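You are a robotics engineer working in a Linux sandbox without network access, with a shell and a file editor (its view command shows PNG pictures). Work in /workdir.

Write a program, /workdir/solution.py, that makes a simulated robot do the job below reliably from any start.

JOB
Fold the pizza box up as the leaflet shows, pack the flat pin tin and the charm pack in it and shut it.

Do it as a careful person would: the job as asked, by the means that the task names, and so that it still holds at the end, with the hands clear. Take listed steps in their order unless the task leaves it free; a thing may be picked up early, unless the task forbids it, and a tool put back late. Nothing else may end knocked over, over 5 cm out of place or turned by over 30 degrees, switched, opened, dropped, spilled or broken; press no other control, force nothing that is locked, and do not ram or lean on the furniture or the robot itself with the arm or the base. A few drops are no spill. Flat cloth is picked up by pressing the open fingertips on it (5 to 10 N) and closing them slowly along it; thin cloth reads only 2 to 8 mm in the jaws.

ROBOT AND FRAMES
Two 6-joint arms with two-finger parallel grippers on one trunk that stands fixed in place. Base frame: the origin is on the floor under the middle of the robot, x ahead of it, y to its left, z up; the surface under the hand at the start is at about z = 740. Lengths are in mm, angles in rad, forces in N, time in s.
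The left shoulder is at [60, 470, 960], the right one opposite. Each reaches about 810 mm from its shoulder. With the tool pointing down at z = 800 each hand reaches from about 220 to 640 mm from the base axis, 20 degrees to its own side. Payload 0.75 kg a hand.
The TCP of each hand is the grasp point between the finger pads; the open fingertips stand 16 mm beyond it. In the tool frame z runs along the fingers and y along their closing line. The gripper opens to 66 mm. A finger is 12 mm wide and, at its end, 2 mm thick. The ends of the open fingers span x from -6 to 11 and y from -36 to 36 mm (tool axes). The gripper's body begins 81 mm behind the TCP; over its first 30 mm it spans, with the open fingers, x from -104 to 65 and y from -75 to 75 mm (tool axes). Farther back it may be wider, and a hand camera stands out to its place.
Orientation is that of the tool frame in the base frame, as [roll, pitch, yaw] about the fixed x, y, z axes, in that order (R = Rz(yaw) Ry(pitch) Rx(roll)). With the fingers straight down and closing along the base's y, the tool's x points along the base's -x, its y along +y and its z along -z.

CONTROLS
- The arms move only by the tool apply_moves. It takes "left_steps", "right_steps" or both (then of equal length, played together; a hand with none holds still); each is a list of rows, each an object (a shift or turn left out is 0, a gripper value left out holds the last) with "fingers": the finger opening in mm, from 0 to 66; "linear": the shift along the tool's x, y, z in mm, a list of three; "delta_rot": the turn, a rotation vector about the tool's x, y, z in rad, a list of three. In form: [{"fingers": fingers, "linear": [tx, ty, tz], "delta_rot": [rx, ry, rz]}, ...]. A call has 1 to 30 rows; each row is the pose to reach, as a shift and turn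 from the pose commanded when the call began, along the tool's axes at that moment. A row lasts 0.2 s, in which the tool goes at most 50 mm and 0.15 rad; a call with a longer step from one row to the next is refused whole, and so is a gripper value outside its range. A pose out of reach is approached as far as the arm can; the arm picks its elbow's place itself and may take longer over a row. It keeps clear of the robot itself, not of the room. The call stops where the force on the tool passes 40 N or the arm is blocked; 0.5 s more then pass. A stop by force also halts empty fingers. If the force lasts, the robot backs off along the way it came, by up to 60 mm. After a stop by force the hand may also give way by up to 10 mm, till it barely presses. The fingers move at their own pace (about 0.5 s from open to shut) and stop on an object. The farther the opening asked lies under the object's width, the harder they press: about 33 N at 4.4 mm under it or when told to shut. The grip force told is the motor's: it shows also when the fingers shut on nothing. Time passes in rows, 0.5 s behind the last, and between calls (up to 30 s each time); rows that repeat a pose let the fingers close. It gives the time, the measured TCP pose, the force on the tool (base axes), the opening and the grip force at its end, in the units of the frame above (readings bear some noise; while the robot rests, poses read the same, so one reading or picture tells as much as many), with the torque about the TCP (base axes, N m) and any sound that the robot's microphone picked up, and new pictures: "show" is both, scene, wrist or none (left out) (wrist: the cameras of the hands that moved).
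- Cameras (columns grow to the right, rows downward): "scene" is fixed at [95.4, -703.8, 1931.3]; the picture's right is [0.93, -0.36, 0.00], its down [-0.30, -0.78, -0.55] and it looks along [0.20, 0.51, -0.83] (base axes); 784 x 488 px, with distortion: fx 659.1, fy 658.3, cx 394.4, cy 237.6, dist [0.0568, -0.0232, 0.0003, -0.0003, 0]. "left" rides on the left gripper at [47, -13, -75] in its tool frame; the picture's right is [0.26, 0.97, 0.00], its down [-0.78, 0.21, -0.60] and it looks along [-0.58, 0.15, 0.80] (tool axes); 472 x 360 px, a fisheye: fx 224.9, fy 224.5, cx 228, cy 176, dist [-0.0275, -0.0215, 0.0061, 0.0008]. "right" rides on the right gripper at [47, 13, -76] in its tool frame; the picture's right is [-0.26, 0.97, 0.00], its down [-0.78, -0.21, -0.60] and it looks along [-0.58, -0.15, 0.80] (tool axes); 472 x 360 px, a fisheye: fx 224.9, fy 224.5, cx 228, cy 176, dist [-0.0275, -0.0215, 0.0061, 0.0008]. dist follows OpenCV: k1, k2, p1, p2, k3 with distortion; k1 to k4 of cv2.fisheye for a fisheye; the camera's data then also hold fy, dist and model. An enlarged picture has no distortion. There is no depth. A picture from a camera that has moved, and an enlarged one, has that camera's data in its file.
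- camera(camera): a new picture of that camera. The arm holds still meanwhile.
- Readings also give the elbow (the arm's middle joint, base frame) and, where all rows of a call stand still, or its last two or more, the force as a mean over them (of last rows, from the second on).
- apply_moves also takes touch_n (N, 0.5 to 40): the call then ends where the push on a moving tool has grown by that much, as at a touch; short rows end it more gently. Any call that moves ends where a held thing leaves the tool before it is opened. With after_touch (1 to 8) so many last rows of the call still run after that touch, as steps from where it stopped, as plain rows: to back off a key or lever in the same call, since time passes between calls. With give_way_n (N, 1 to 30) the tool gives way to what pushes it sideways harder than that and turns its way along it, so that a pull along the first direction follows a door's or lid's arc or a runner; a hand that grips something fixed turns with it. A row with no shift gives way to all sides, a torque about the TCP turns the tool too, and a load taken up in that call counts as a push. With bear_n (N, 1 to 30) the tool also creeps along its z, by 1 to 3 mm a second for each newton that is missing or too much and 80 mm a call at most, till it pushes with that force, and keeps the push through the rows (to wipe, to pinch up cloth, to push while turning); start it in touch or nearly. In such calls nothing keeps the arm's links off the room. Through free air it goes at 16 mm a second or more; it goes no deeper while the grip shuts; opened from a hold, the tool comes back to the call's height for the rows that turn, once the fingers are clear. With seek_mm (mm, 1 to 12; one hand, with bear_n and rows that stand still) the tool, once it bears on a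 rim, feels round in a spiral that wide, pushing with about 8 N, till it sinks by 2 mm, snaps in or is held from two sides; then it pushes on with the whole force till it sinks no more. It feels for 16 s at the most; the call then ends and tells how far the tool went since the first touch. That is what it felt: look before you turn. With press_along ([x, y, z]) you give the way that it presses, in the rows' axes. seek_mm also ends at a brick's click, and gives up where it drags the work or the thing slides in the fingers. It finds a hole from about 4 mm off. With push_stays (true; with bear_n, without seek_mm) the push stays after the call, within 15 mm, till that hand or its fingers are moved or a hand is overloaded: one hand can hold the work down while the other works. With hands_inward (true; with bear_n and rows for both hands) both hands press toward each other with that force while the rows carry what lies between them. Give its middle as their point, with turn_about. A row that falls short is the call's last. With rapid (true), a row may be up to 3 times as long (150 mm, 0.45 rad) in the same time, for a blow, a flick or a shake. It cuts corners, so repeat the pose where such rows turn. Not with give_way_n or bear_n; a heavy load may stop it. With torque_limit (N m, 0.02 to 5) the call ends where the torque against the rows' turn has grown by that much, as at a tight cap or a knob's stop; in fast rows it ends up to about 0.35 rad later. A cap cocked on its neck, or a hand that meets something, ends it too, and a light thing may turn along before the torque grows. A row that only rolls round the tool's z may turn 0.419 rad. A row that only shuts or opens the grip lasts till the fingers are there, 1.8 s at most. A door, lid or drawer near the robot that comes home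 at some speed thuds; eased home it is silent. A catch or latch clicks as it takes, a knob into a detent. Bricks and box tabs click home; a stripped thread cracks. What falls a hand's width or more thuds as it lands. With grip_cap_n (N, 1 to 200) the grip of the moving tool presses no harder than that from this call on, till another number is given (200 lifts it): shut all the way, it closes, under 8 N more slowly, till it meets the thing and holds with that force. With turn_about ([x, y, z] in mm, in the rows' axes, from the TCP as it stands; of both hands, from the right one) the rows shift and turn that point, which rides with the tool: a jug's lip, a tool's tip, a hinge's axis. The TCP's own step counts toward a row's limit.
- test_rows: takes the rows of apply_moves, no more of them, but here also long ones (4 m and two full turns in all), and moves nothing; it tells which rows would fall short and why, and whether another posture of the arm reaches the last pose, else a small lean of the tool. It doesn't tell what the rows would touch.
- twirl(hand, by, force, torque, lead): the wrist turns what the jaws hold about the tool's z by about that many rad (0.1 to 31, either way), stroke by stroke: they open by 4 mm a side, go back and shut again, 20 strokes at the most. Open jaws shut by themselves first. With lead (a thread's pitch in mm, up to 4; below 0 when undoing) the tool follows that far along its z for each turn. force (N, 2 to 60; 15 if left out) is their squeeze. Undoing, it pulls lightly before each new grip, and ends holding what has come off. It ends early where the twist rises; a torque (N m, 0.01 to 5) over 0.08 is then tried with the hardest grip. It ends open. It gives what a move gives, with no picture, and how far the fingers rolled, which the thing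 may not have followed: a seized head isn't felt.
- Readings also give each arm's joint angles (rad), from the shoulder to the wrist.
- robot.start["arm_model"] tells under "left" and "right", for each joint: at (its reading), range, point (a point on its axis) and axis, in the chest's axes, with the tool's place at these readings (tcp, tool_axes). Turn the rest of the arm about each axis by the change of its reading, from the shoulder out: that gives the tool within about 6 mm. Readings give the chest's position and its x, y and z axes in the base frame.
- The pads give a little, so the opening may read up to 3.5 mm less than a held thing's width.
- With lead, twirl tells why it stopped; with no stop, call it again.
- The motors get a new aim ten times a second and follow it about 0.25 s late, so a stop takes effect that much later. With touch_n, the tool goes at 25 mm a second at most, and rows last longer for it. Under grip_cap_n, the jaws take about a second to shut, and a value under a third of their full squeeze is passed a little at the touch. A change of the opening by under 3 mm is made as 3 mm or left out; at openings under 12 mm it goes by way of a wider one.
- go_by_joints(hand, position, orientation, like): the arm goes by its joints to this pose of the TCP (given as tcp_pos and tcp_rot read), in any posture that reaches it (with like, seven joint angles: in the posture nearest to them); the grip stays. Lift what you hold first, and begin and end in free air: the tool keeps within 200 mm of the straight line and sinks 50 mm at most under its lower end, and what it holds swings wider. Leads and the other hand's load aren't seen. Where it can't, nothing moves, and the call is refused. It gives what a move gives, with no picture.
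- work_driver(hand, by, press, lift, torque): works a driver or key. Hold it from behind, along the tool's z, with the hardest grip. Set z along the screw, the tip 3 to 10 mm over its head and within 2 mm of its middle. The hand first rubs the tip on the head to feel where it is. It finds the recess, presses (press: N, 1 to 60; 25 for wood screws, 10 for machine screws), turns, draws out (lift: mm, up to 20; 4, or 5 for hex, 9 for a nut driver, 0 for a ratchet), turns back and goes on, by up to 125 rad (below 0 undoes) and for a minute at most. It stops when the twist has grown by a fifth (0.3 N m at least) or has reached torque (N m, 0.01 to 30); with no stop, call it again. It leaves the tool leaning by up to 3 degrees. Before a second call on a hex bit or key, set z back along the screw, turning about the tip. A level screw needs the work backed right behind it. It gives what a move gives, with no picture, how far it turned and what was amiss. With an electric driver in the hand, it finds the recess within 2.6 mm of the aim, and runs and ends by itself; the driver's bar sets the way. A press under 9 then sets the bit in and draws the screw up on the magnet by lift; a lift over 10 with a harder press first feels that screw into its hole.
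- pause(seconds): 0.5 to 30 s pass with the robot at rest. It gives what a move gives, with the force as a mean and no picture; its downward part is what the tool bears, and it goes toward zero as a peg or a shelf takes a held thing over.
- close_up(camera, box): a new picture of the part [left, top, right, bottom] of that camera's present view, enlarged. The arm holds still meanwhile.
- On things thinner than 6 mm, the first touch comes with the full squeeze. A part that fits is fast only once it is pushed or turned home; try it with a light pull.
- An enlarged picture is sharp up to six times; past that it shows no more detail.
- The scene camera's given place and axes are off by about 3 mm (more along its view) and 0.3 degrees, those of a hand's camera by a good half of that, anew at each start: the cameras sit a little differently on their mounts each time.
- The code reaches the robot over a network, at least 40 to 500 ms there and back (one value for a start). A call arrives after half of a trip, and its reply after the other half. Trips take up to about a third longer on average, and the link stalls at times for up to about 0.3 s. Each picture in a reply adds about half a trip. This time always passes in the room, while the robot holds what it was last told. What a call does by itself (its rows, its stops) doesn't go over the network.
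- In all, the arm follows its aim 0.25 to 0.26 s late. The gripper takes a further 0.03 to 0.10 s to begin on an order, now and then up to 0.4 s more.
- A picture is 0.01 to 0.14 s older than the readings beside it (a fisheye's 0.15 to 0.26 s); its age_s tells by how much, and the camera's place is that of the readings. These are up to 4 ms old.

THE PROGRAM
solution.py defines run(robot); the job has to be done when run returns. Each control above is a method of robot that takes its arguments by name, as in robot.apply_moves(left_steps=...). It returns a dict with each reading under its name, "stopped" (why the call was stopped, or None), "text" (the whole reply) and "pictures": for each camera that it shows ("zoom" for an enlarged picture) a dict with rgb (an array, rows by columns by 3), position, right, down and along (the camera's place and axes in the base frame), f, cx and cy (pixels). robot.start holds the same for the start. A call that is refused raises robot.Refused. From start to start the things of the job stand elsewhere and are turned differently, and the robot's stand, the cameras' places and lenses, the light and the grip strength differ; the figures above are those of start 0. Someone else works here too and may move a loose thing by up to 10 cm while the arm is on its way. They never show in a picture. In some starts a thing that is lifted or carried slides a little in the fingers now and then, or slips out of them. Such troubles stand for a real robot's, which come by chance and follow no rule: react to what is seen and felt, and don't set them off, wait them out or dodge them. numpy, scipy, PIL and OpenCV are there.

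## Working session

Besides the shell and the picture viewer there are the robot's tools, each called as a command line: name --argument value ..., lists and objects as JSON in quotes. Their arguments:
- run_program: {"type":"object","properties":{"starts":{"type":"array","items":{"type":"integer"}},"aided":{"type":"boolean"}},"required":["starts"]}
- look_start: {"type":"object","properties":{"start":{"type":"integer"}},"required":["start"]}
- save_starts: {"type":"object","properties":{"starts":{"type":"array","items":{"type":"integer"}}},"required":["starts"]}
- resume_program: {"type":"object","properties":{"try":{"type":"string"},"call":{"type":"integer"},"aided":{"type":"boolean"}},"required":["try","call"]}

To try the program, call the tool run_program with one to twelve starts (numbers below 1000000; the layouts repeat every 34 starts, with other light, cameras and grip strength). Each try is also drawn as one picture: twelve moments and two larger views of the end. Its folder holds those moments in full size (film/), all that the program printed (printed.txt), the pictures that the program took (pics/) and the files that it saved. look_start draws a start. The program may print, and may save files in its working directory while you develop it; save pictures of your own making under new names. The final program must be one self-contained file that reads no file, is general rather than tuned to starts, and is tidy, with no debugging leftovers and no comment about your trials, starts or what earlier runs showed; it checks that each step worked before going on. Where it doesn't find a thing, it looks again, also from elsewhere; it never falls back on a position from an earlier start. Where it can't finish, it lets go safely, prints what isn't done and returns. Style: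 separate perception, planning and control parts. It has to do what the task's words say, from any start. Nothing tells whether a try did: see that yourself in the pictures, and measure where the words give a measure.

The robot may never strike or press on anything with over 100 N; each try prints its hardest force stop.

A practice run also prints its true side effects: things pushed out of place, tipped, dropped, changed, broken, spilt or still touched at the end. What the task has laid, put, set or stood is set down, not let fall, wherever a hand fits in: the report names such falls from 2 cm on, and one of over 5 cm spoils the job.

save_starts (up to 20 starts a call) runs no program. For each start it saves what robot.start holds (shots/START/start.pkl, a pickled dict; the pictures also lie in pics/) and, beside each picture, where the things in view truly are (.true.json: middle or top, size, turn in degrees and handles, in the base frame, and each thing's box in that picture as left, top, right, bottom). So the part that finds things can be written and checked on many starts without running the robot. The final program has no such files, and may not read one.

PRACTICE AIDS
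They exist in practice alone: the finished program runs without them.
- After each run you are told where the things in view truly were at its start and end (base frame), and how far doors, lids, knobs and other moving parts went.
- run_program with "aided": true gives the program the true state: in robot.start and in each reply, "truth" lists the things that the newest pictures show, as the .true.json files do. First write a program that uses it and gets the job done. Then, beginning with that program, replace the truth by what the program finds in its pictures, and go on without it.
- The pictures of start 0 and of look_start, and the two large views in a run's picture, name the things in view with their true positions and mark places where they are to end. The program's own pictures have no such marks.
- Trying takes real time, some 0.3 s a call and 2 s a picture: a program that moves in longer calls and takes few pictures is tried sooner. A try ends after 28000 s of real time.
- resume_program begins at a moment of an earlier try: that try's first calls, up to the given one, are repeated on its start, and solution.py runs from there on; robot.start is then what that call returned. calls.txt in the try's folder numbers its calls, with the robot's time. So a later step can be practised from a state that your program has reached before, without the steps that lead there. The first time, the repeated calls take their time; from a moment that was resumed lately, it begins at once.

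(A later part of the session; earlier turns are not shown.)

```bash
cd /workdir && ls runs/060*/ runs/060*/pics | head -60; cat shots/22/pics/*scene.true.json | head -c 3000; cat mont.py
```

```text
runs/060_start22/:
calls.txt
film
film.png
log.txt
moves.pkl
pics
printed.txt
shots.pkl
solution.py
state_bent.pkl
state_shut.pkl
state_touch.pkl
state_tucked.pkl

runs/060_start22/pics:
377_left.json
377_left.png
379_scene.json
379_scene.png
380_right.json
380_right.png
381_left.json
381_left.png
383_left.json
383_left.png
384_scene.json
384_scene.png
386_left.json
386_left.png
387_scene.json
387_scene.png
389_left.json
389_left.png
390_scene.json
390_scene.png
392_left.json
392_left.png
393_scene.json
393_scene.png
395_left.json
395_left.png
396_scene.json
396_scene.png
398_left.json
398_left.png
399_scene.json
399_scene.png
401_left.json
401_left.png
402_scene.json
402_scene.png
404_left.json
404_left.png
405_scene.json
405_scene.png
407_left.json
407_left.png
408_scene.json
408_scene.png
{"time_s": 0.0, "things": [{"name": "pizza box", "centre": [440.0, -40.0, 741.0], "size": [183.0, 193.0, 3.0], "yaw": -180.0, "tilt": 0, "foot_top_z": [740.0, 743.0], "box": [351, 178, 454, 268]}, {"name": "flat pin tin", "centre": [493.0, 300.0, 756.0], "size": [75.0, 48.0, 16.0], "yaw": -125.0, "tilt": 0, "foot_top_z": [748.0, 764.0], "box": [324, 369, 383, 430]}, {"name": "pizza box inside", "top": [440.0, -42.0, 743.0], "size": [156.0, 156.0], "yaw": -180.0}, {"name": "charm pack", "centre": [574.0, 252.0, 756.0], "size": [57.0, 57.0, 16.0], "yaw": -116.0, "tilt": 0, "foot_top_z": [748.0, 764.0], "box": [276, 339, 330, 391]}, {"name": "pizza box inner wall", "centre": [440.0, 136.0, 741.0], "handles": [[440.0, 152.0, 741.0]], "moves": "turns", "axis": [1.0, 0.0, 0.0], "pivot": [440.0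, 112.0, 741.0], "now": 0.0, "shut_open": [90.0, 0.0], "box": [343, 290, 451, 323]}, {"name": "notions board", "centre": [533.0, 276.0, 744.0], "size": [130.0, 190.0, 8.0], "yaw": -121.0, "tilt": 0, "foot_top_z": [740.0, 748.0], "box": [251, 319, 406, 460]}, {"name": "pizza box wall top", "centre": [440.0, 109.0, 741.0], "moves": "turns", "axis": [1.0, 0.0, 0.0], "pivot": [440.0, 105.0, 741.0], "now": -0.0, "shut_open": [90.0, 0.0], "box": [344, 287, 451, 296]}, {"name": "pizza box right side", "centre": [324.0, -40.0, 741.0], "moves": "turns", "axis": [0.0, 1.0, 0.0], "pivot": [349.0, -40.0, 741.0], "now": 0.0, "shut_open": [90.0, 0.0], "box": [453, 243, 482, 268]}, {"name": "pizza box right back ear", "centre": [324.0, -161.0, 741.0], "handles": [[328.0, -182.0, 741.0]], "moves": "turns", "axis": [-1.0, 0.0, 0.0], "pivot": [323.0, -134.0, 741.0], "now": 0.0, "shut_open": [90.0, 0.0], "box": [455, 162, 473, 170]}, {"name": "pizza box front wall", "centre": [440.0, 81.0, 741.0], "moves": "turns", "axis": [1.0, 0.0, 0.0], "pivot": [440.0, 56.0, 741.0], "now": -0.0, "shut_open": [90.0, 0.0], "box": [343, 262, 454, 293]}, {"name": "pizza box back wall", "centre": [440.0, -162.0, 741.0], "moves": "turns", "axis": [-1.0, 0.0, 0.0], "pivot": [440.0, -137.0, 741.0], "now": -0.0, "shut_open": [90.0, 0.0], "box": [358, 159, 454, 179]}, {"name": "pizza box right front ear", "centre": [324.0, 82.0, 741.0], "handles": [[328.0, 105.0, 741.0]], "moves": "turns", "axis": [1.0, 0.0, 0.0], "pivot": [323.0, 53.0, 741.0], "now": -0.0, "shut_open": [90.0, 0.0], "box": [454, 265, 482, 298]}, {"name": "pizza box left front ear", "centre": [556.0, 82.0, 741.0], "handles": [[546.0, 105.0, 741.0]], "moves": "turns", "axis": [1.0, 0.0, 0.0], "pivot": [557.0, 53.0, 741.0], "now": -0.0, "shut_open":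 [90.0, 0.0], "box": [316, 272, 343, 291]}, {"name": "pizza box right lid wing", "centre": [334.0, -281.0, 741.0], "handles": [[320.0, -292.0, 741.0]], "moves": "turns", "axis": [0.0, 1.0, 0.0], "pivot": [353.0, -278.0, 741.0], "now": 0.0, "shut_open": [90.0, 0.0], "box": [451, 103, 472, 161]}, {"name": "pizza box lid", "centre": [440.0, -278.0, 741.0], "moves": "turns", "axis": [-1.0, 0.0, 0.0], import sys,glob
from PIL import Image,ImageDraw
run=sorted(glob.glob('runs/'+sys.argv[1]+'*'))[0]; pat=sys.argv[2] if len(sys.argv)>2 else '*'
fs=sorted(f for p in pat.split(',') for f in glob.glob(f'{run}/pics/{p}.png'))
cols=int(sys.argv[3]) if len(sys.argv)>3 else 4; w=int(sys.argv[4]) if len(sys.argv)>4 else 472; h=int(w*.7)
W=Image.new('RGB',(w*cols,h*((len(fs)+cols-1)//cols)))
for i,f in enumerate(fs):
    im=Image.open(f).convert('RGB'); s=min(w/im.width,h/im.height); im=im.resize((int(im.width*s),int(im.height*s)),Image.LANCZOS); ImageDraw.Draw(im).text((3,3),f.split('/')[-1][:-4],fill=(255,0,0)); W.paste(im,(w*(i%cols),h*(i//cols)))
W.save('m0.png')
```

View /workdir/runs/060_start22/film.png

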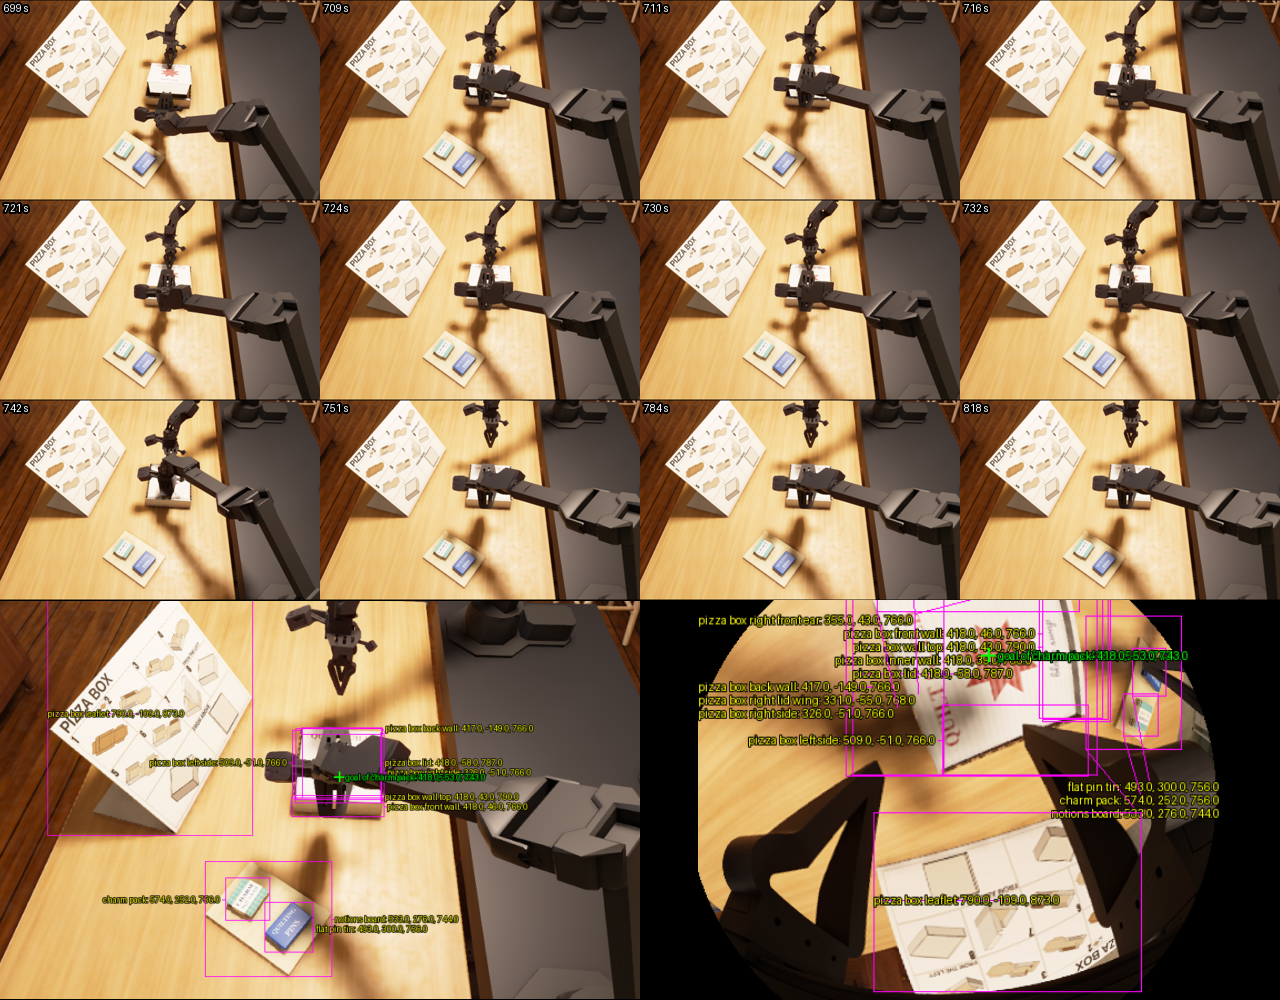

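```bash
cd /workdir && python3 mont.py 040 '*left,*right' 5 380; cat runs/053*/log.txt | cut -c1-150 | head -40; cat runs/057*/log.txt | cut -c1-150 | head -50; cat dev/e9.py dev/e10.py | head -50
```

```text
#229 l hold aim [-0. 15.  3.] err [ 1.3 -0.6  0.6] rot [-0.  -0.1 -0.2] F [-1.1  2.6 24.8] o 43.6
#230 r down aim [  -0.  -373.     0.3] err [-0.2 -0.2  0.3] rot [-0.  -0.1 -0.1] F [-1.2 -0.3 12.6] o 39.9
#231 r bite aim [  -0.  -367.     0.5] err [ 0.1 -0.3  0.6] rot [ 0.3  0.  -0.6] F [ -6.  -11.3   7.3] o 42.4
#232 r lift aim [  -0.  -367.    16.5] err [-0.5  0.2  0.8] rot [ 0.3  0.3 -0.2] F [ -2.1 -11.4  -8. ] o 42.4
#233 r arc aim [  -0.  -237.   204.6] err [-1.1 -0.1  2. ] rot [ 0.4  0.2 -0.3] F [-12.9 -10.3   4.5] o 40.9
  #234 T box=[418.0, -55.0, 741.0] 178.0 0 inner wall=88.0 wall top=91.2 -side=89.5 -back ear=88.2 front wall=89.4 -front ear=89.6 +front ear=89.6 lid
  #236 T box=[418.0, -55.0, 741.0] 179.0 0 lid=24.1 lid flap=1.4
== state scooped at call 237
-- twist wing- True
#238 r come aim [-112.  -272.    57.9] err [-0.8  0.4 -0.8] rot [-0.1  0.3  0. ] F [-6.2 -0.3  7.6] o 36.1
#241 r go aim [ -75.7 -263.1   77.8] err [ 1.5  0.4 -0.4] rot [ 0.  -1.   0.4] F [-7.4  2.1  4.1] o 2.2
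  #242 T box=[418.0, -55.0, 741.0] 178.0 0 -lid wing=115.0 lid flap=-9.2
  #244 T -lid wing=61.1 lid flap=-1.4
  #245 T lid=20.9
-- twist wing+ True
#246 r come aim [ 112.  -274.9   50.7] err [2.  0.4 4.2] rot [-0.1 -0.7 -0.3] F [ 7.6 -1.1  0.1] o 36.1
  #247 T lid=18.2
#249 r go aim [  75.7 -267.1   71.1] err [ 0.2 -0.4  1.3] rot [ 0.1  0.9 -0.5] F [ 8.3 -0.8 -4.8] o 2.2
  #250 T box=[418.0, -55.0, 741.0] 179.0 0 +lid wing=113.9 lid flap=-7.1
  #252 T +lid wing=58.7 lid flap=-1.4
-- flap True
#254 r come aim [  -0.  -331.1   66. ] err [-0.3  0.1 -1. ] rot [0.2 0.  0.1] F [ 3.9 -2.1  2.9] o 36.1
#257 r go aim [  -0.  -322.5   13.3] err [ 0.5 -0.7 -0.8] rot [ 0.2 -0.2 -0.4] F [-7.5 -5.7  4.2] o 2.1
  #258 T box=[418.0, -56.0, 741.0] 179.0 0 lid=0.2 lid flap=116.2
  #260 T box=[418.0, -56.0, 741.0] 178.0 0 lid=6.2 lid flap=51.6
== state turned at call 261
-- sweep flap tilt 20 lean 15
#263 r by aim [  -0.  -355.5   20.8] err [ 0.8 -0.1 -0.2] rot [-0.2 -0.  -0. ] F [ 3.8 -0.5  4.4] o 66.0
#264 r go aim [  -0.  -296.     8.8] err [-1.7  0.8 -1.5] rot [ 0.4  0.2 -0.2] F [-7.8 -6.1 10.8] o 66.0
   insist miss -1.6 F 16.0 give 0.54 read [-7.8 -6.1 10.8]
  #265 T lid=-0.0 lid flap=172.0
  #267 T lid=3.2 lid flap=96.0
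-- sweep wing+ tilt 20 lean 15
#270 r by aim [ 110.8 -250.    23.9] err [0.6 0.1 1.2] rot [0.  0.1 0. ] F [4.7 0.5 4.4] o 66.0
#271 r go aim [  54.4 -250.     8.8] err [-3.9 -2.6 -3.3] rot [-0.1  0.9 -0. ] F [ 4.5 -1.7 16.2] o 65.5
   insist miss -4.0 F 16.0 give 1.03 read [ 4.5 -1.7 16.2]
  #272 T box=[414.0, -57.0, 741.0] 175.0 0 lid=0.0 +lid wing=172.0
  #274 T lid=3.2 +lid wing=95.7
-- sweep wing- tilt 20 lean 15
#277 r by aim [-109.7 -250.    24.7] err [ 0.2  0.1 -1.2] rot [-0.1 -0.   0.1] F [-7.8 -3.   5.4] o 66.0
-- sweep wing+ tilt 20 lean 15
#263 r by aim [ 110.8 -250.    23.9] err [1.1 0.7 1.5] rot [ 0.2 -0.1  0.2] F [4.2 0.8 3. ] o 66.0
#264 r go aim [  54.1 -250.     7.7] err [ 6.5 -3.7  4.1] rot [ 0.  -1.  -0.4] F [11.7 -2.1 15.7] o 66.0
   insist miss 4.9 F 16.0 give 1.04 read [11.7 -2.1 15.7]
   insist miss 4.2 F 20.8 give 1.04 read [12.5 -2.8 18.1]
   insist miss 2.8 F 24.8 give 1.04 read [ 8.5 -2.7 23.2]
   insist miss -3.4 F 27.5 give 1.04 read [10.5  0.3 22.3]
  #268 T box=[413.0, -58.0, 741.0] 174.0 0 inner wall=88.0 wall top=91.1 -side=89.5 -back ear=88.2 front wall=89.4 -front ear=89.6 +front ear=89.6 -li
  #270 T lid=4.7 +lid wing=95.4
-- sweep wing- tilt 20 lean 15
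#273 r by aim [-109.7 -250.    24.7] err [ 0.4 -0.  -0.7] rot [-0.3  0.   0.3] F [-7.1 -4.4  6.2] o 66.0
#274 r go aim [ -54.1 -250.     7.7] err [ 6.4 -2.9 -0.8] rot [-0.3 -1.3  0.2] F [-5.1 -4.2 12.7] o 65.2
   insist miss -1.7 F 16.0 give 0.41 read [-5.1 -4.2 12.7]
  #275 T box=[418.0, -57.0, 741.0] 178.0 0 -lid wing=166.5 lid=0.0
  #277 T -lid wing=91.8 lid=3.2
== state wings at call 278
#280 l hold aim [-0. 42.  3.] err [ 0.5 -1.  -0.1] rot [-0.1 -0.2 -0. ] F [-2.6  4.2 19.3] o 43.8
#282 r down aim [  -0.  -368.     2.6] err [-0.1  0.1 -1.1] rot [ 0.3  0.4 -0.3] F [ 8.8 -4.5 -8.6] o 0.0
#283 r under aim [  -0.  -322.     2.6] err [-1.   3.1 -0.4] rot [0.1 0.3 0.1] F [ 9.2 -3.  -7.9] o 0.0
  #284 T box=[418.0, -54.0, 741.0] 178.0 0 lid=6.9 lid flap=55.3
#286 r up aim [  -0.  -210.6  127.1] err [ 0.2  0.3 -1.3] rot [-0.   0.2 -0. ] F [ 9.4 -2.2 -8.2] o 0.0
  #287 T back wall=10.7 lid=49.6
#288 r root aim [  -0.  -161.3   29.8] err [-0.6  1.5  1.8] rot [0.6 0.1 0.1] F [-3.9 -2.4 -8. ] o 0.0
  #289 T lid=56.2
#292 r wall aim [  -0.  -104.5   78.9] err [ 0.5  1.5 -0.8] rot [ 0.1  0.3 -0.2] F [-0.1 -2.6 -6.7] o 0.0
  #293 T back wall=65.5 lid=50.5
#296 r back aim [  -0.  -293.3   62.5] err [-0.7  1.8 -0.5] rot [-0.   0.2  0.1] F [-8.2  2.4  4.2] o 0.0
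  #297 T back wall=25.1 lid=21.0
== state raised at call 302
#303 l stop aim [ -0. 100.  38.] err [1.3 0.3 0.2] rot [0.1 0.2 0.4] F [-9.1  7.1  4.7] o 0.9
#304 r root aim [  -0.  -165.9   43.2] err [-0.4  0.3 -1. ] rot [0.  0.1 0.1] F [-10.   -1.6   6.6] o 0.0
  #305 T box=[418.0, -56.0, 742.0] 178.0 0 back wall=32.2 lid=25.7
#306 r wall aim [ -0.  -77.3  76.8] err [-1.2  2.  -1. ] rot [0.3 0.1 0.1] F [-2.9 -3.6 -6.6] o 0.0
#306 l wall aim [ -0.1 100.   38. ] err [ 0.4 -1.5  0.2] rot [-0.   0.2  0.5] F [-6.4  8.4  4.2] o 0.8
  #307 T box=[419.0, -57.0, 741.0] 179.0 0 -back ear=90.0 back wall=90.5 lid=44.9
== state upright at call 309
#310 r wings aim [ -0.  -68.8  67.3] err [-3.9  3.8 -2. ] rot [0.2 0.4 0.1] F [-2.  -3.4 -2.6] o 0.0
  #311 T lid=68.1
== state entered at call 313
#314 l to flap aim [ -0.   95.3 105.9] err [0.8 0.5 0.4] rot [-0.1 -0.1  0.5] F [-9.1  8.1  3.8] o 0.9
#318 l bend aim [-0.  80.3 82.6] err [-3.6 -5.   0.4] rot [-0.3 -0.  -0.1] F [-8.8 10.5  5.1] o 0.0
#318 r bend aim [ -0.  -67.   63.7] err [-3.7  8.2  1.7] rot [0.6 0.  0.4] F [-5.5 -5.3  0.1] o 0.0
  #319 T box=[417.0, -67.0, 741.0] 179.0 0 back wall=86.2 lid=80.6 lid flap=76.0
== state bent at call 321
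#322 l tuck aim [-0.  83.9 52.8] err [-2.9 -9.3  9.9] rot [-1.5  0.2 -0.4] F [-9.9  7.2  8.6] o 0.0
#322 r tuck aim [ -0.  -65.3  58.7] err [-5.8  9.2 -1.8] rot [0.2 0.3 0.4] F [-10.   -7.5   2.6] o 0.0
  #323 T box=[414.0, -79.0, 741.0] 179.0 0 back wall=88.9 lid=87.7 lid flap=38.1
#326 l let aim [ -0. 110.  70.] err [-0.7  0.2  0.7] rot [-0.1 -0.2 -0.3] F [ 8.3 -7.7 -8.6] o 0.0
#326 r let aim [ -0.  -65.2  58.4] err [-2.9  4.5 -1.9] rot [0.1 0.2 0.1] F [ 5.   7.  -1.1] o 0.0
  #327 T back wall=87.1
def run(robot):
    rig=begin(robot); L,R=rig.arms; w=rig.world; calibrate(rig); o,B=w.box(); keep(rig,'cal')
    A=lean(vec(0,-1,0),35,X); y=-10
    rig.move(L,Step(o+(30,y,40),A,fingers=0),Step(o+(30,y,12),pace=8),free=True)
    rig.move(L,Step(o+(30,y,5),pace=4),Step(push=-25*Z),tag='hold')
    t=20
    A=lean(X,t,-X); R.point=vec(5,33,15.6)
    rig.move(R,Step(o+(-147,-150,80),A),Step(o+(-147,y,50),A),Step(o+(-147,y,12),pace=8),free=True); look(rig,R)
    o,B=w.box()
    rig.move(R,Step(o+(-147,y,1),pace=4),Step(push=-3*Z),tag='down')
    rig.move(R,Step(o+(-141,y,1),push=vec(4,0,-3),pace=3),tag='slide')
    F=20
    rig.play({R:[Step(push=vec(F,0,-3))],L:[Step(push=vec(-F*.6,0,-25))]},tag='push'); look(rig,R,learn=False)
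    def arc(a,r=49.5,back=0): a=rad(a); return o+(-91.5-r*np.cos(a)-back*np.sin(a),y,1.5+r*np.sin(a)-back*np.cos(a))
    def rp(a,f,t): return f*vec(np.cos(rad(a)),0,-np.sin(rad(a)))+t*vec(np.sin(rad(a)),0,np.cos(rad(a)))
    for a in (4,10,17,25,33,42):
        rig.move(R,Step(arc(a,back=.7),push=rp(a,F,min(a/4,4)),pace=2),tag=f'lift {a}'); look(rig,R,learn=False)
    keep(rig,'lifted')
    rig.play({R:[Step(arc(20,back=.7),push=rp(20,6,0),pace=3)],L:[Step(push=-20*Z)]},tag='lower'); look(rig,R,learn=False)
    rig.move(R,Step(push=0*Z),Step(arc(20,62),pace=4),Step(arc(0,62)+Z,pace=5),tag='away',free=True); look(rig,R,learn=False)
    keep(rig,'away')
def run(robot):
    rig=restore(robot); L,R=rig.arms; w=rig.world; o,B=w.box(); o=o+X
    def arc(a,r=49.5,back=0,y=-10): a=rad(a); return o+(-91.5-r*np.cos(a)-back*np.sin(a),y,1.5+r*np.sin(a)-back*np.cos(a))
    def rp(a,f,t): return f*vec(np.cos(rad(a)),0,-np.sin(rad(a)))+t*vec(np.sin(rad(a)),0,np.cos(rad(a)))
    rig.move(R,Step(o+(-147,-10,8),lean(X,40,-X)),Step(o+(-147,-10,1.7),pace=3),Step(push=-2*Z),tag='down')
    rig.move(R,Step(o+(-139,-10,1.7),push=vec(8,0,-2),pace=3),tag='in'); look(rig,R,learn=False)
    rig.move(R,*[Step(arc(a,max(36,47-a/3),2),push=rp(a,3,6),pace=3) for a in (4,8,15,25,35,45)],tag='up'); look(rig,R,learn=False)
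    rig.move(R,Step(arc(15,40,2),push=0*Z,pace=5),tag='back'); look(rig,R,learn=False)
    # hold at the front instead
    A=lean(vec(0,-1,0),35,X)
    rig.move(L,Step(o+(30,-10,20),push=0*Z),Step(o+(30,80,20),fingers=66),Step(o+(30,80,5),pace=4),Step(push=-25*Z),tag='hold')
    y=-60; rig.move(R,Step(arc(12,42,2,y),lean(X,20,-X)))
    last=20
    for a in (60,90,110,130,150,170):
        rig.move(R,*[Step(arc(b,40,2,y),push=rp(b,0,4),pace=6) for b in range(last,a+1,10)],tag=f'push {a}'); look(rig,R,learn=False); last=a
        if a in (90,130,170):
            zoom(rig,o+(-60,0,20),220); last=int(a*.4)//10*10
            rig.move(R,*[Step(arc(b,40,2,y),push=0*Z,pace=10) for b in range(a,last-1,-10)],tag='back',free=True); look(rig,R,learn=False)
    keep(rig,'end')
```

View /workdir/m0.png

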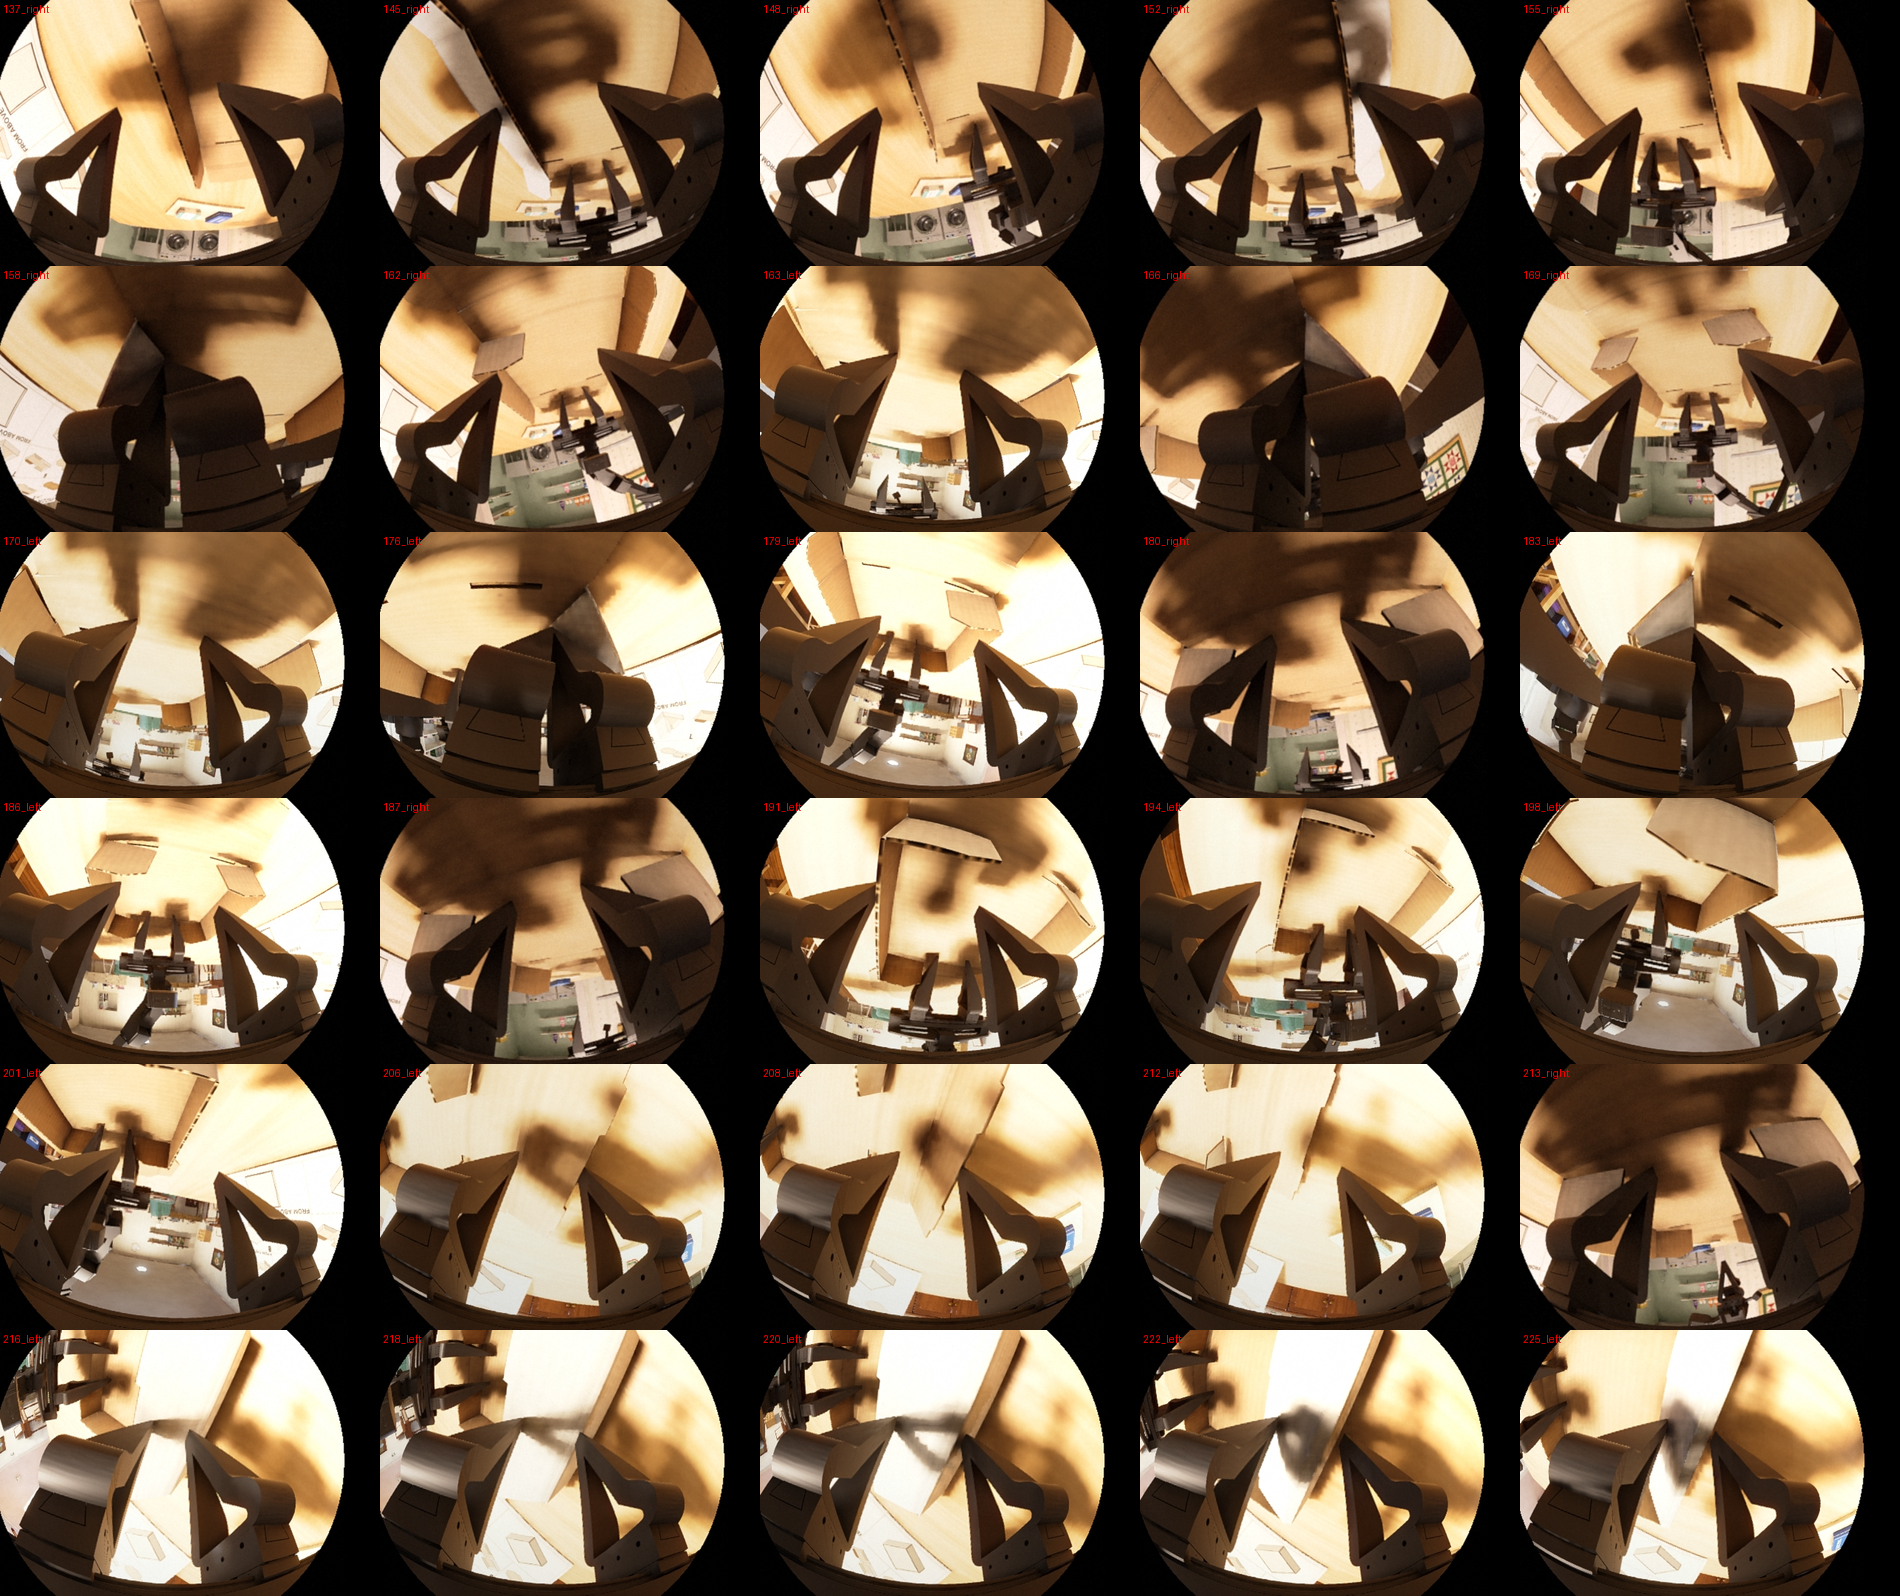

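```bash
cd /workdir && for r in 019 020 021 022 023; do echo "## $r"; cut -c1-160 runs/${r}*/log.txt | head -34; done
```

```text
## 019
fingers True
fingers True
#3 l  aim [-140.  340.  210.] err [ 0.4 -0.3  0.9] rot [-0.1  0.2  0. ] F [10.2 -4.8  2.4] o 66.0
#4 r  aim [-60. -60. 130.] err [-0.2 -1.2 -0.2] rot [-0.3  0.3 -0.1] F [2.  2.7 4.2] o 66.0
  #5 T [440.0, -40.0, 741.0] -180.0 0 
   fit 0.78 395 [-0.4 -1.1 -0.4] [ 0.5 -2.2  4.9] tip by picture [-61.4 -57.1 131.8]
#6 r  aim [ -40. -110.   70.] err [-0.2 -0.3 -0.2] rot [-0.  -0.1  0.1] F [2.1 2.8 6.2] o 66.0
  #7 T [440.0, -40.0, 741.0] -180.0 0 
   fit 0.79 345 [-1.5  2.4  0.5] [-0.2  0.3 -0.1] tip by picture [ -41.9 -108.3   69.8]
#8 r  aim [-20.  -29.9  60. ] err [-0.8  0.3 -0.7] rot [ 0.   0.1 -0.1] F [ -9.1 -10.    1.7] o 66.0
  #9 T [440.0, -40.0, 741.0] -180.0 0 
   fit 0.77 235 [ 0.5 -0.9 -0.3] [-0.  -0.3 -0.1] tip by picture [-20.1 -30.5  59.4]
#10 r  aim [-100.1 -259.9  160. ] err [ 0.9  0.4 -0.5] rot [-0.   0.  -0.2] F [10.   5.1 -1.5] o 66.0
#11 l  aim [-60.   60.1 130. ] err [0.2 0.4 0.7] rot [ 0.1 -0.1 -0. ] F [-9.3 13.9 -1. ] o 66.0
  #12 T [440.0, -40.0, 741.0] -180.0 0 
   fit 0.78 458 [-4.1 -2.2  3.7] [-2.9  4.1  9.4] tip by picture [-62.4  62.8 132.8]
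#13 l  aim [-40.  110.1  70. ] err [0.3 0.4 2.2] rot [-0.2 -0.3  0.3] F [  7.4 -10.8  -4.9] o 66.0
  #14 T [440.0, -40.0, 741.0] -180.0 0 
   fit 0.79 417 [ 0.9  2.  -0.9] [-0.3  0.1  0.2] tip by picture [-38.6 112.3  71.8]
#15 l  aim [-20.   30.1  60. ] err [-0.7 -0.3 -0. ] rot [-0.2 -0.  -0. ] F [-9.1 13.9  2.5] o 66.0
  #16 T [440.0, -40.0, 741.0] -180.0 0 
   fit 0.69 327 [ 0.3  0.2 -0.2] [ 0.2 -0.2  0.1] tip by picture [-20.3  30.4  59.8]
== state cal at call 16
#17 l  aim [ 30. -10.  12.] err [ 0.7  0.3 -0. ] rot [-0.  -0.4  0.1] F [-15.2  14.7   5.1] o 0.0
#18 l hold aim [ 30. -10.   5.] err [ 1.6  0.1 -0.1] rot [-0.2 -0.3 -0.1] F [ 4.9 -4.3 23.5] o 0.0
#19 r  aim [-147.  -10.   12.] err [-2.  -4.8 -3.3] rot [-0.8  0.3 -0.1] F [-2.9 -8.1  4.8] o 66.0
  #20 T [440.0, -40.0, 741.0] -180.0 0 
   fit 0.82 250 [-0.8  0.2 -1. ] [0.1 0.1 0.2] tip by picture [-150.3  -14.4    7.8]
#21 r down aim [-147.  -10.    1.] err [-1.8 -3.4  0. ] rot [-0.7  0.1  0.3] F [-5.1 -7.7 11.9] o 66.0
#22 r slide aim [-141.  -10.    1.] err [ 0.1 -1.   0. ] rot [-0.3  0.2  0.4] F [ -9.8 -11.1   7.6] o 66.0
#23 r push aim [-141.  -10.    1.] err [ 1.5 -0.6 -0.1] rot [-0.2 -0.   0.3] F [-21.3  -9.2   8.6] o 66.1
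#23 l push aim [ 30. -10.   5.] err [ 1.8  0.1 -0. ] rot [-0.2 -0.2 -0.3] F [ 7.9  0.  22. ] o 0.0
  #24 T [440.0, -40.0, 741.0] 180.0 0 
   fit 0.79 230 [-0.4 -0.1 -0.6] [-0.  -0.1  0.1] tip by picture [-140.2  -10.4    0.5]
## 020
#41 r down aim [-146.   -10.     1.7] err [0.6 0.3 0.3] rot [-0.1 -0.1  0.3] F [-1.  -3.3  7.1] o 65.8
#42 r in aim [-138.   -10.     1.7] err [ 1.5 -0.6  0.2] rot [-0.2 -0.2  0.6] F [-10.8 -10.8   7.9] o 66.0
  #43 T [442.0, -40.0, 741.0] -180.0 0 right side=5.2
   fit 0.72 275 [-1.9 -0.7 -1.1] [-0.1  0.   0.2] tip by picture [-138.7  -11.     0.5]
#44 r up aim [-117.4  -10.    25.5] err [-2.6  2.7  3.4] rot [ 0.4 -0.2  0.3] F [-7.9 -2.  -8.3] o 66.0
  #45 T [445.0, -39.0, 741.0] 180.0 0 right side=42.5
   fit 0.52 262 [-0.3 -0.8 -0.8] [-0.1  0.2  0.1] tip by picture [-120.9   -7.9   27.9]
#46 r back aim [-129.7  -10.     9.9] err [ 0.8 -0.8 -0.5] rot [-0.2 -0.1  0.2] F [2.2 3.3 4.5] o 66.0
  #47 T [445.0, -39.0, 741.0] 180.0 0 right side=19.4
   fit 0.57 273 [-0.2 -1.  -0.9] [-0.   0.3  0.1] tip by picture [-129.9  -11.5    8.3]
#48 l hold aim [31. 80.  5.] err [ 1.5 -0.7 -0.1] rot [-0.1 -0.3 -0.1] F [-7.8  6.1 23.1] o 65.5
#49 r  aim [-132.   -60.     8.3] err [-0.4  0.7 -1. ] rot [ 0.  -0.2  0.2] F [ 5.6 12.6 -6.6] o 66.0
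#50 r push 60 aim [-112.3  -60.    35.1] err [-2.4 -0.7 -1.7] rot [-0.1  0.   0.1] F [ -5.9  -2.  -11.3] o 66.0
  #51 T [443.0, -36.0, 742.0] -180.0 0 right side=56.1 back wall=-0.7
   fit 0.45 312 [-0.7 -0.6 -0.8] [-0.1  0.3 -0. ] tip by picture [-116.   -61.3   32.6]
#52 r push 90 aim [-92.5 -60.   41.5] err [-2.2 -0.6 -1. ] rot [-0.1  0.1  0.3] F [-13.5 -11.9   3.6] o 66.0
  #53 T [443.0, -36.0, 741.0] -180.0 0 right side=82.2 front wall=0.5 left front ear=0.5
   fit 0.51 277 [-0.3 -0.9 -0.7] [-0.2  0.2 -0.2] tip by picture [-95.6 -61.7  39.6]
  #54 T [443.0, -36.0, 741.0] -180.0 0 right side=82.4 front wall=0.5 left front ear=0.5
  #55 T [443.0, -36.0, 741.0] -180.0 0 right side=82.5 front wall=0.5 left front ear=0.5
#56 r back aim [-126.2  -60.    19.8] err [ 0.4 -0.3 -1. ] rot [-0.1 -0.2  0.1] F [3.  3.2 4.6] o 66.0
  #57 T [443.0, -36.0, 741.0] -180.0 0 right side=43.8 front wall=0.5 left front ear=0.5
   fit 0.36 319 [-0.6 -0.5 -0.9] [-0.2  0.2 -0. ] tip by picture [-126.9  -60.9   17.7]
#58 r push 110 aim [-78.7 -60.   39.8] err [-1.   1.2  1.6] rot [ 0.2 -0.3  0.1] F [-12.  -11.1   4. ] o 66.0
  #59 T [443.0, -36.0, 741.0] -180.0 0 right side=103.5 front wall=0.5 left front ear=0.5
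   fit 0.49 277 [-0.7 -1.  -0.8] [-0.2  0.3 -0.1] tip by picture [-81.2 -60.   40.4]
#60 r push 130 aim [-66.3 -60.   33.4] err [1.3 1.1 1.7] rot [ 0.  -0.2  0.3] F [-11.   -9.6   6.6] o 66.0
  #61 T [443.0, -36.0, 741.0] -180.0 0 right side=126.7 front wall=0.5 left front ear=0.5
   fit 0.49 267 [-0.7 -1.1 -0.8] [-0.2  0.3 -0.1] tip by picture [-66.4 -60.1  34.2]
  #62 T [443.0, -36.0, 741.0] -180.0 0 right side=126.7 front wall=0.5 left front ear=0.5
  #63 T [443.0, -36.0, 741.0] -180.0 0 right side=126.8 front wall=0.5 left front ear=0.5
#64 r back aim [-117.8  -60.    30.9] err [0.1 0.7 0.6] rot [ 0.1 -0.4  0.3] F [ 4.4  4.9 -0.6] o 66.0
  #65 T [443.0, -36.0, 741.0] -180.0 0 right side=69.5 front wall=0.5 left front ear=0.5
   fit 0.32 284 [-0.2 -0.5 -0.8] [-0.2  0.3 -0.1] tip by picture [-118.6  -59.9   30.5]
## 021
#17 l  aim [-140.   340.2  210. ] err [0.2 0.1 0.7] rot [ 0.2 -0.  -0.1] F [ 9.  -6.6 -0.5] o 66.0
#18 r  aim [-79.5 -60.   13. ] err [-1.4 -1.6 -1.5] rot [-0.3  0.1 -0.1] F [ 0.  -0.7  4.7] o 66.0
  #19 T [440.0, -40.0, 741.0] -180.0 0 
   fit 0.65 285 [-0.1  0.2 -0.6] [-0.1  0.1  0.1] tip by picture [-81.6 -61.3  10.7]
#20 r down aim [-79.6 -60.    3. ] err [-1.5 -1.6  1.4] rot [-0.3  0.2  0.1] F [ 1.4 -0.4 29.8] o 65.7
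  #21 T [440.0, -40.0, 741.0] -180.0 0 
   fit 0.69 265 [-0.1  0.3  0. ] [0.  0.1 0.1] tip by picture [-81.6 -61.    4.3]
#22 r squeeze aim [-80.5 -60.    3. ] err [-5.2 -1.3  0.4] rot [-0.8  0.9  0.1] F [-14.1 -16.5  30.6] o 52.0
  #23 T [438.0, -40.0, 741.0] 180.0 0 right side=0.8
   fit 0.59 240 [1.3 0.3 0.2] [-0.  -0.1  0. ] tip by picture [-84.6 -60.7   3.6]
#24 r lift 5 aim [-80.5 -60.    3. ] err [-5.2 -0.8  0.2] rot [-0.3  0.6 -0. ] F [-15.4 -15.9  28.9] o 51.9
  #25 T [438.0, -40.0, 741.0] 180.0 0 right side=5.3
   fit 0.42 223 [ 0.8 -0.1 -0.1] [-0.1 -0.1 -0. ] tip by picture [-85.  -60.8   3.2]
#26 r lift 10 aim [-80.5 -60.    3. ] err [-4.9 -0.6  0.2] rot [-0.5  0.4  0. ] F [-16.  -15.8  28. ] o 51.8
  #27 T [438.0, -40.0, 741.0] 180.0 0 right side=9.7
   fit 0.45 215 [ 0.8 -0.3 -0.2] [-0.1 -0.1  0.1] tip by picture [-84.6 -60.7   3. ]
#28 r lift 20 aim [-80.5 -60.    3. ] err [-4.9 -0.5 -0.4] rot [-0.3  0.6  0.1] F [-16.9 -14.6  26.8] o 51.3
  #29 T [439.0, -40.0, 741.0] 180.0 0 right side=18.7
   fit 0.48 211 [-0.1 -0.2 -0.4] [-0.1 -0.1  0.1] tip by picture [-85.7 -60.6   2.2]
#30 r lift 30 aim [-80.5 -60.    3. ] err [-5.8  0.1 -0.8] rot [-0.6  0.4  0.5] F [-18.9 -14.8  27.4] o 45.4
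  #31 T [441.0, -39.0, 741.0] 180.0 0 right side=24.3
   fit 0.32 179 [-1.2 -0.7 -0.3] [-0.1  0.1  0.1] tip by picture [-88.  -60.6   1.9]
#32 r lift 40 aim [-80.5 -60.    3. ] err [-6.   0.2 -1.1] rot [-0.5  0.3  0.5] F [-20.3 -16.   26.1] o 45.4
  #33 T [442.0, -39.0, 741.0] 180.0 0 right side=32.7
   fit 0.30 174 [-1.3 -0.4 -0.3] [-0.2  0.1  0. ] tip by picture [-88.3 -60.3   1.6]
#34 r lift 50 aim [-80.5 -60.    3. ] err [-4.5  1.  -0.9] rot [-0.3  0.   0.7] F [-20.6 -15.2  27.4] o 44.5
  #35 T [444.0, -38.0, 741.0] 180.0 0 right side=41.0
   fit 0.34 172 [-2.2 -1.5  0.1] [-0.3  0.3  0. ] tip by picture [-88.  -60.8   2.3]
== state s50 at call 35
## 022
#17 l  aim [-140.   340.2  210. ] err [0.5 0.2 0.9] rot [ 0.1 -0.1 -0.2] F [ 7.4 -6.8  0.2] o 66.0
#18 r press aim [-20. -70.   3.] err [-0.4 -1.5  1.3] rot [-0.1 -0.1 -0. ] F [-0.7 -1.6 14.8] o 66.0
#19 r drag aim [ -60.1 -129.9   60. ] err [ 0.6 -0.1  0.4] rot [-0.   0.   0.3] F [-3.  -1.1 -7.9] o 66.0
  #20 T [410.0, -79.0, 742.0] -177.0 0 
  #21 T [410.0, -79.0, 742.0] -177.0 0 
   sensed [410.2 -79.8] 3.08
== state placed at call 21
-- side+ from 0 to 65 lean -10.0 d 16 tilt 48
  !#22 None right hand out of reach, approached as far as the arm can: row 9 (row 9: joint 2 at its end (1 is at the shoulder); short by 8.0 mm and 0.0 rad)
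#22 r edge aim [139.5 -30.    0. ] err [ 5.5 -1.9 16.4] rot [ 0.2 -0.3  0.2] F [5.4 3.1 3. ] o 66.0
#23 r press aim [ 73.5 -30.    3. ] err [ 5.  -7.5  2. ] rot [-1.3 -0.1  0.5] F [ 6.8  6.9 17.6] o 64.8
#24 r fold aim [ 73.5 -30.    3. ] err [ 6.  -9.3  0.9] rot [-0.3  1.1 -1.1] F [ 6.5  4.8 19.4] o 50.4
  #25 T [407.0, -81.0, 741.0] -177.0 0 
#26 r back aim [ 73.5 -30.    3. ] err [ 4.  -8.9  1.3] rot [-1.2  0.7 -0.1] F [-13.7 -10.4  12.5] o 61.9
#27 r off aim [ 78.5 -30.   78. ] err [ 6.3 -8.  -3. ] rot [-1.2  1.1 -0.5] F [-3.3 -1.4 -5.9] o 66.0
  #28 T [409.0, -80.0, 742.0] -177.0 0 
  #29 T [409.0, -80.0, 742.0] -177.0 0 
   sensed [408.5 -80.4] 2.97
-- side+ from 0 to 65 lean -10.0 d 16 tilt 48
  !#30 None right hand out of reach, approached as far as the arm can: row 2 (row 2: joint 2 at its end (1 is at the shoulder); short by 5.0 mm and 0.035 rad)
#30 r edge aim [139.5 -30.    0. ] err [12.4 -8.  70.6] rot [-0.8 -0.4 -0.5] F [-12.3  -8.    1.2] o 66.0
#31 r press aim [ 73.5 -30.    3. ] err [  4.9 -24.9  29. ] rot [-4.1  2.  -0.1] F [17.8 11.5 -1. ] o 66.0
#32 r fold aim [ 73.5 -30.    3. ] err [ -3.7 -27.6  18. ] rot [-4.1  3.8 -1.1] F [ 6.5  5.8 -3.5] o 49.9
  #33 T [409.0, -80.0, 742.0] -177.0 0 
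#34 r back aim [ 73.5 -30.    3. ] err [  6.6 -20.   46.1] rot [-2.8  1.3 -1. ] F [-14.9 -10.6   0. ] o 61.9
#35 r off aim [ 78.5 -30.   78. ] err [ 16.6 -11.8  59.8] rot [-1.4 -0.1 -1.3] F [-7.7 -4.9 -5.9] o 66.0
  #36 T [409.0, -80.0, 742.0] -177.0 0 
  #37 T [409.0, -80.0, 742.0] -177.0 0 
   sensed [408.5 -80.4] 2.97
-- side+ from 0 to 65 lean -10.0 d 16 tilt 48
  !#38 None right hand out of reach, approached as far as the arm can: row 1 (row 1: the arm is stretched; short by 7.0 mm and 0.035 rad)
#38 r edge aim [139.5 -30.    0. ] err [ 21.6 -12.6 148.9] rot [-0.6 -6.3 -1.2] F [2.8 1.1 3.5] o 66.0
#39 r press aim [ 73.5 -30.    3. ] err [ 16.7 -26.1  95.5] rot [-4.2 -3.6 -1.3] F [21.2 14.4  0.2] o 66.0
#40 r fold aim [ 73.5 -30.    3. ] err [ 10.5 -31.6  86.7] rot [-4.2 -1.8 -2.3] F [ 6.7  8.3 -1.8] o 49.9
## 023
#17 l  aim [-140.   340.2  210. ] err [0.5 0.2 0.9] rot [ 0.1 -0.1 -0.2] F [ 7.4 -6.8  0.2] o 66.0
#18 r press aim [-20. -70.   3.] err [-2.  -2.1  1.3] rot [-0.4 -0.  -0.1] F [-8.3 -8.2 15.5] o 65.8
#19 r drag aim [ -60.1 -129.9    3. ] err [0.9 1.  1.1] rot [-0.  -0.1  1. ] F [10.6 13.3  9.3] o 66.0
#20 r up aim [ -60.1 -129.9   60. ] err [ 0.7  0.  -0.2] rot [-0.3  0.1  0.4] F [-2.2 -1.7 -7.2] o 66.0
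  #21 T [411.0, -89.0, 742.0] 180.0 0 
  #22 T [411.0, -89.0, 742.0] 180.0 0 
   sensed [410.9 -89.4] -0.12
== state placed at call 22
-- side+ from 0 to 65 d 16 tilt 48
   lean 15
#23 r press aim [ 73.5 -30.    3. ] err [ 2.7 -1.9  1. ] rot [-0.6 -1.   0.3] F [12.2  7.5 14.8] o 65.7
#24 r fold aim [ 73.5 -30.    3. ] err [ 2.2 -1.3  1.3] rot [ 0.8  0.5 -0.8] F [ 6.4  3.6 18.3] o 50.7
  #25 T [410.0, -90.0, 741.0] 180.0 0 
#26 r back aim [ 78.5 -30.   63. ] err [-0.1  0.8  1.9] rot [ 0.4 -0.1 -0.1] F [16.6 10.9 -3. ] o 65.5
  #27 T [410.0, -89.0, 742.0] -180.0 0 
  #28 T [410.0, -89.0, 742.0] -180.0 0 
   sensed [409.7 -89. ] 0.2
-- side+ from 0 to 65 d 16 tilt 48
   lean 15
#29 r press aim [ 73.5 -30.    3. ] err [ 2.1 -1.8  1.1] rot [-0.3 -1.   0.4] F [12.7  8.  14.1] o 65.2
#30 r fold aim [ 73.5 -30.    3. ] err [ 2.  -1.2  0.8] rot [ 0.7  0.2 -0.7] F [ 6.9  2.5 17. ] o 49.6
  #31 T [409.0, -90.0, 741.0] -180.0 0 
#32 r back aim [ 78.5 -30.   63. ] err [1.4 0.2 1.9] rot [ 0.  -0.1 -0.1] F [17.2 11.1 -3.2] o 66.0
  #33 T [409.0, -89.0, 742.0] -179.0 0 
  #34 T [409.0, -89.0, 742.0] -179.0 0 
   sensed [408.6 -88.9] 0.6
-- side+ from 0 to 65 d 16 tilt 48
   lean 15
#35 r press aim [ 73.5 -30.    3. ] err [ 2.8 -1.6  0.8] rot [-0.3 -1.   0.3] F [10.3  6.6 12.6] o 66.0
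#36 r fold aim [ 73.5 -30.    3. ] err [ 1.6 -1.4  0.5] rot [ 0.7  0.6 -0.6] F [ 6.6  2.9 17.7] o 49.4
  #37 T [408.0, -90.0, 741.0] -179.0 0 
#38 r back aim [ 78.5 -30.   63. ] err [ 0.8 -0.7  0.8] rot [ 0.3 -0.2  0.2] F [17.4 10.5 -2.7] o 65.8
  #39 T [408.0, -89.0, 742.0] -179.0 0 
  #40 T [408.0, -89.0, 742.0] -179.0 0 
```

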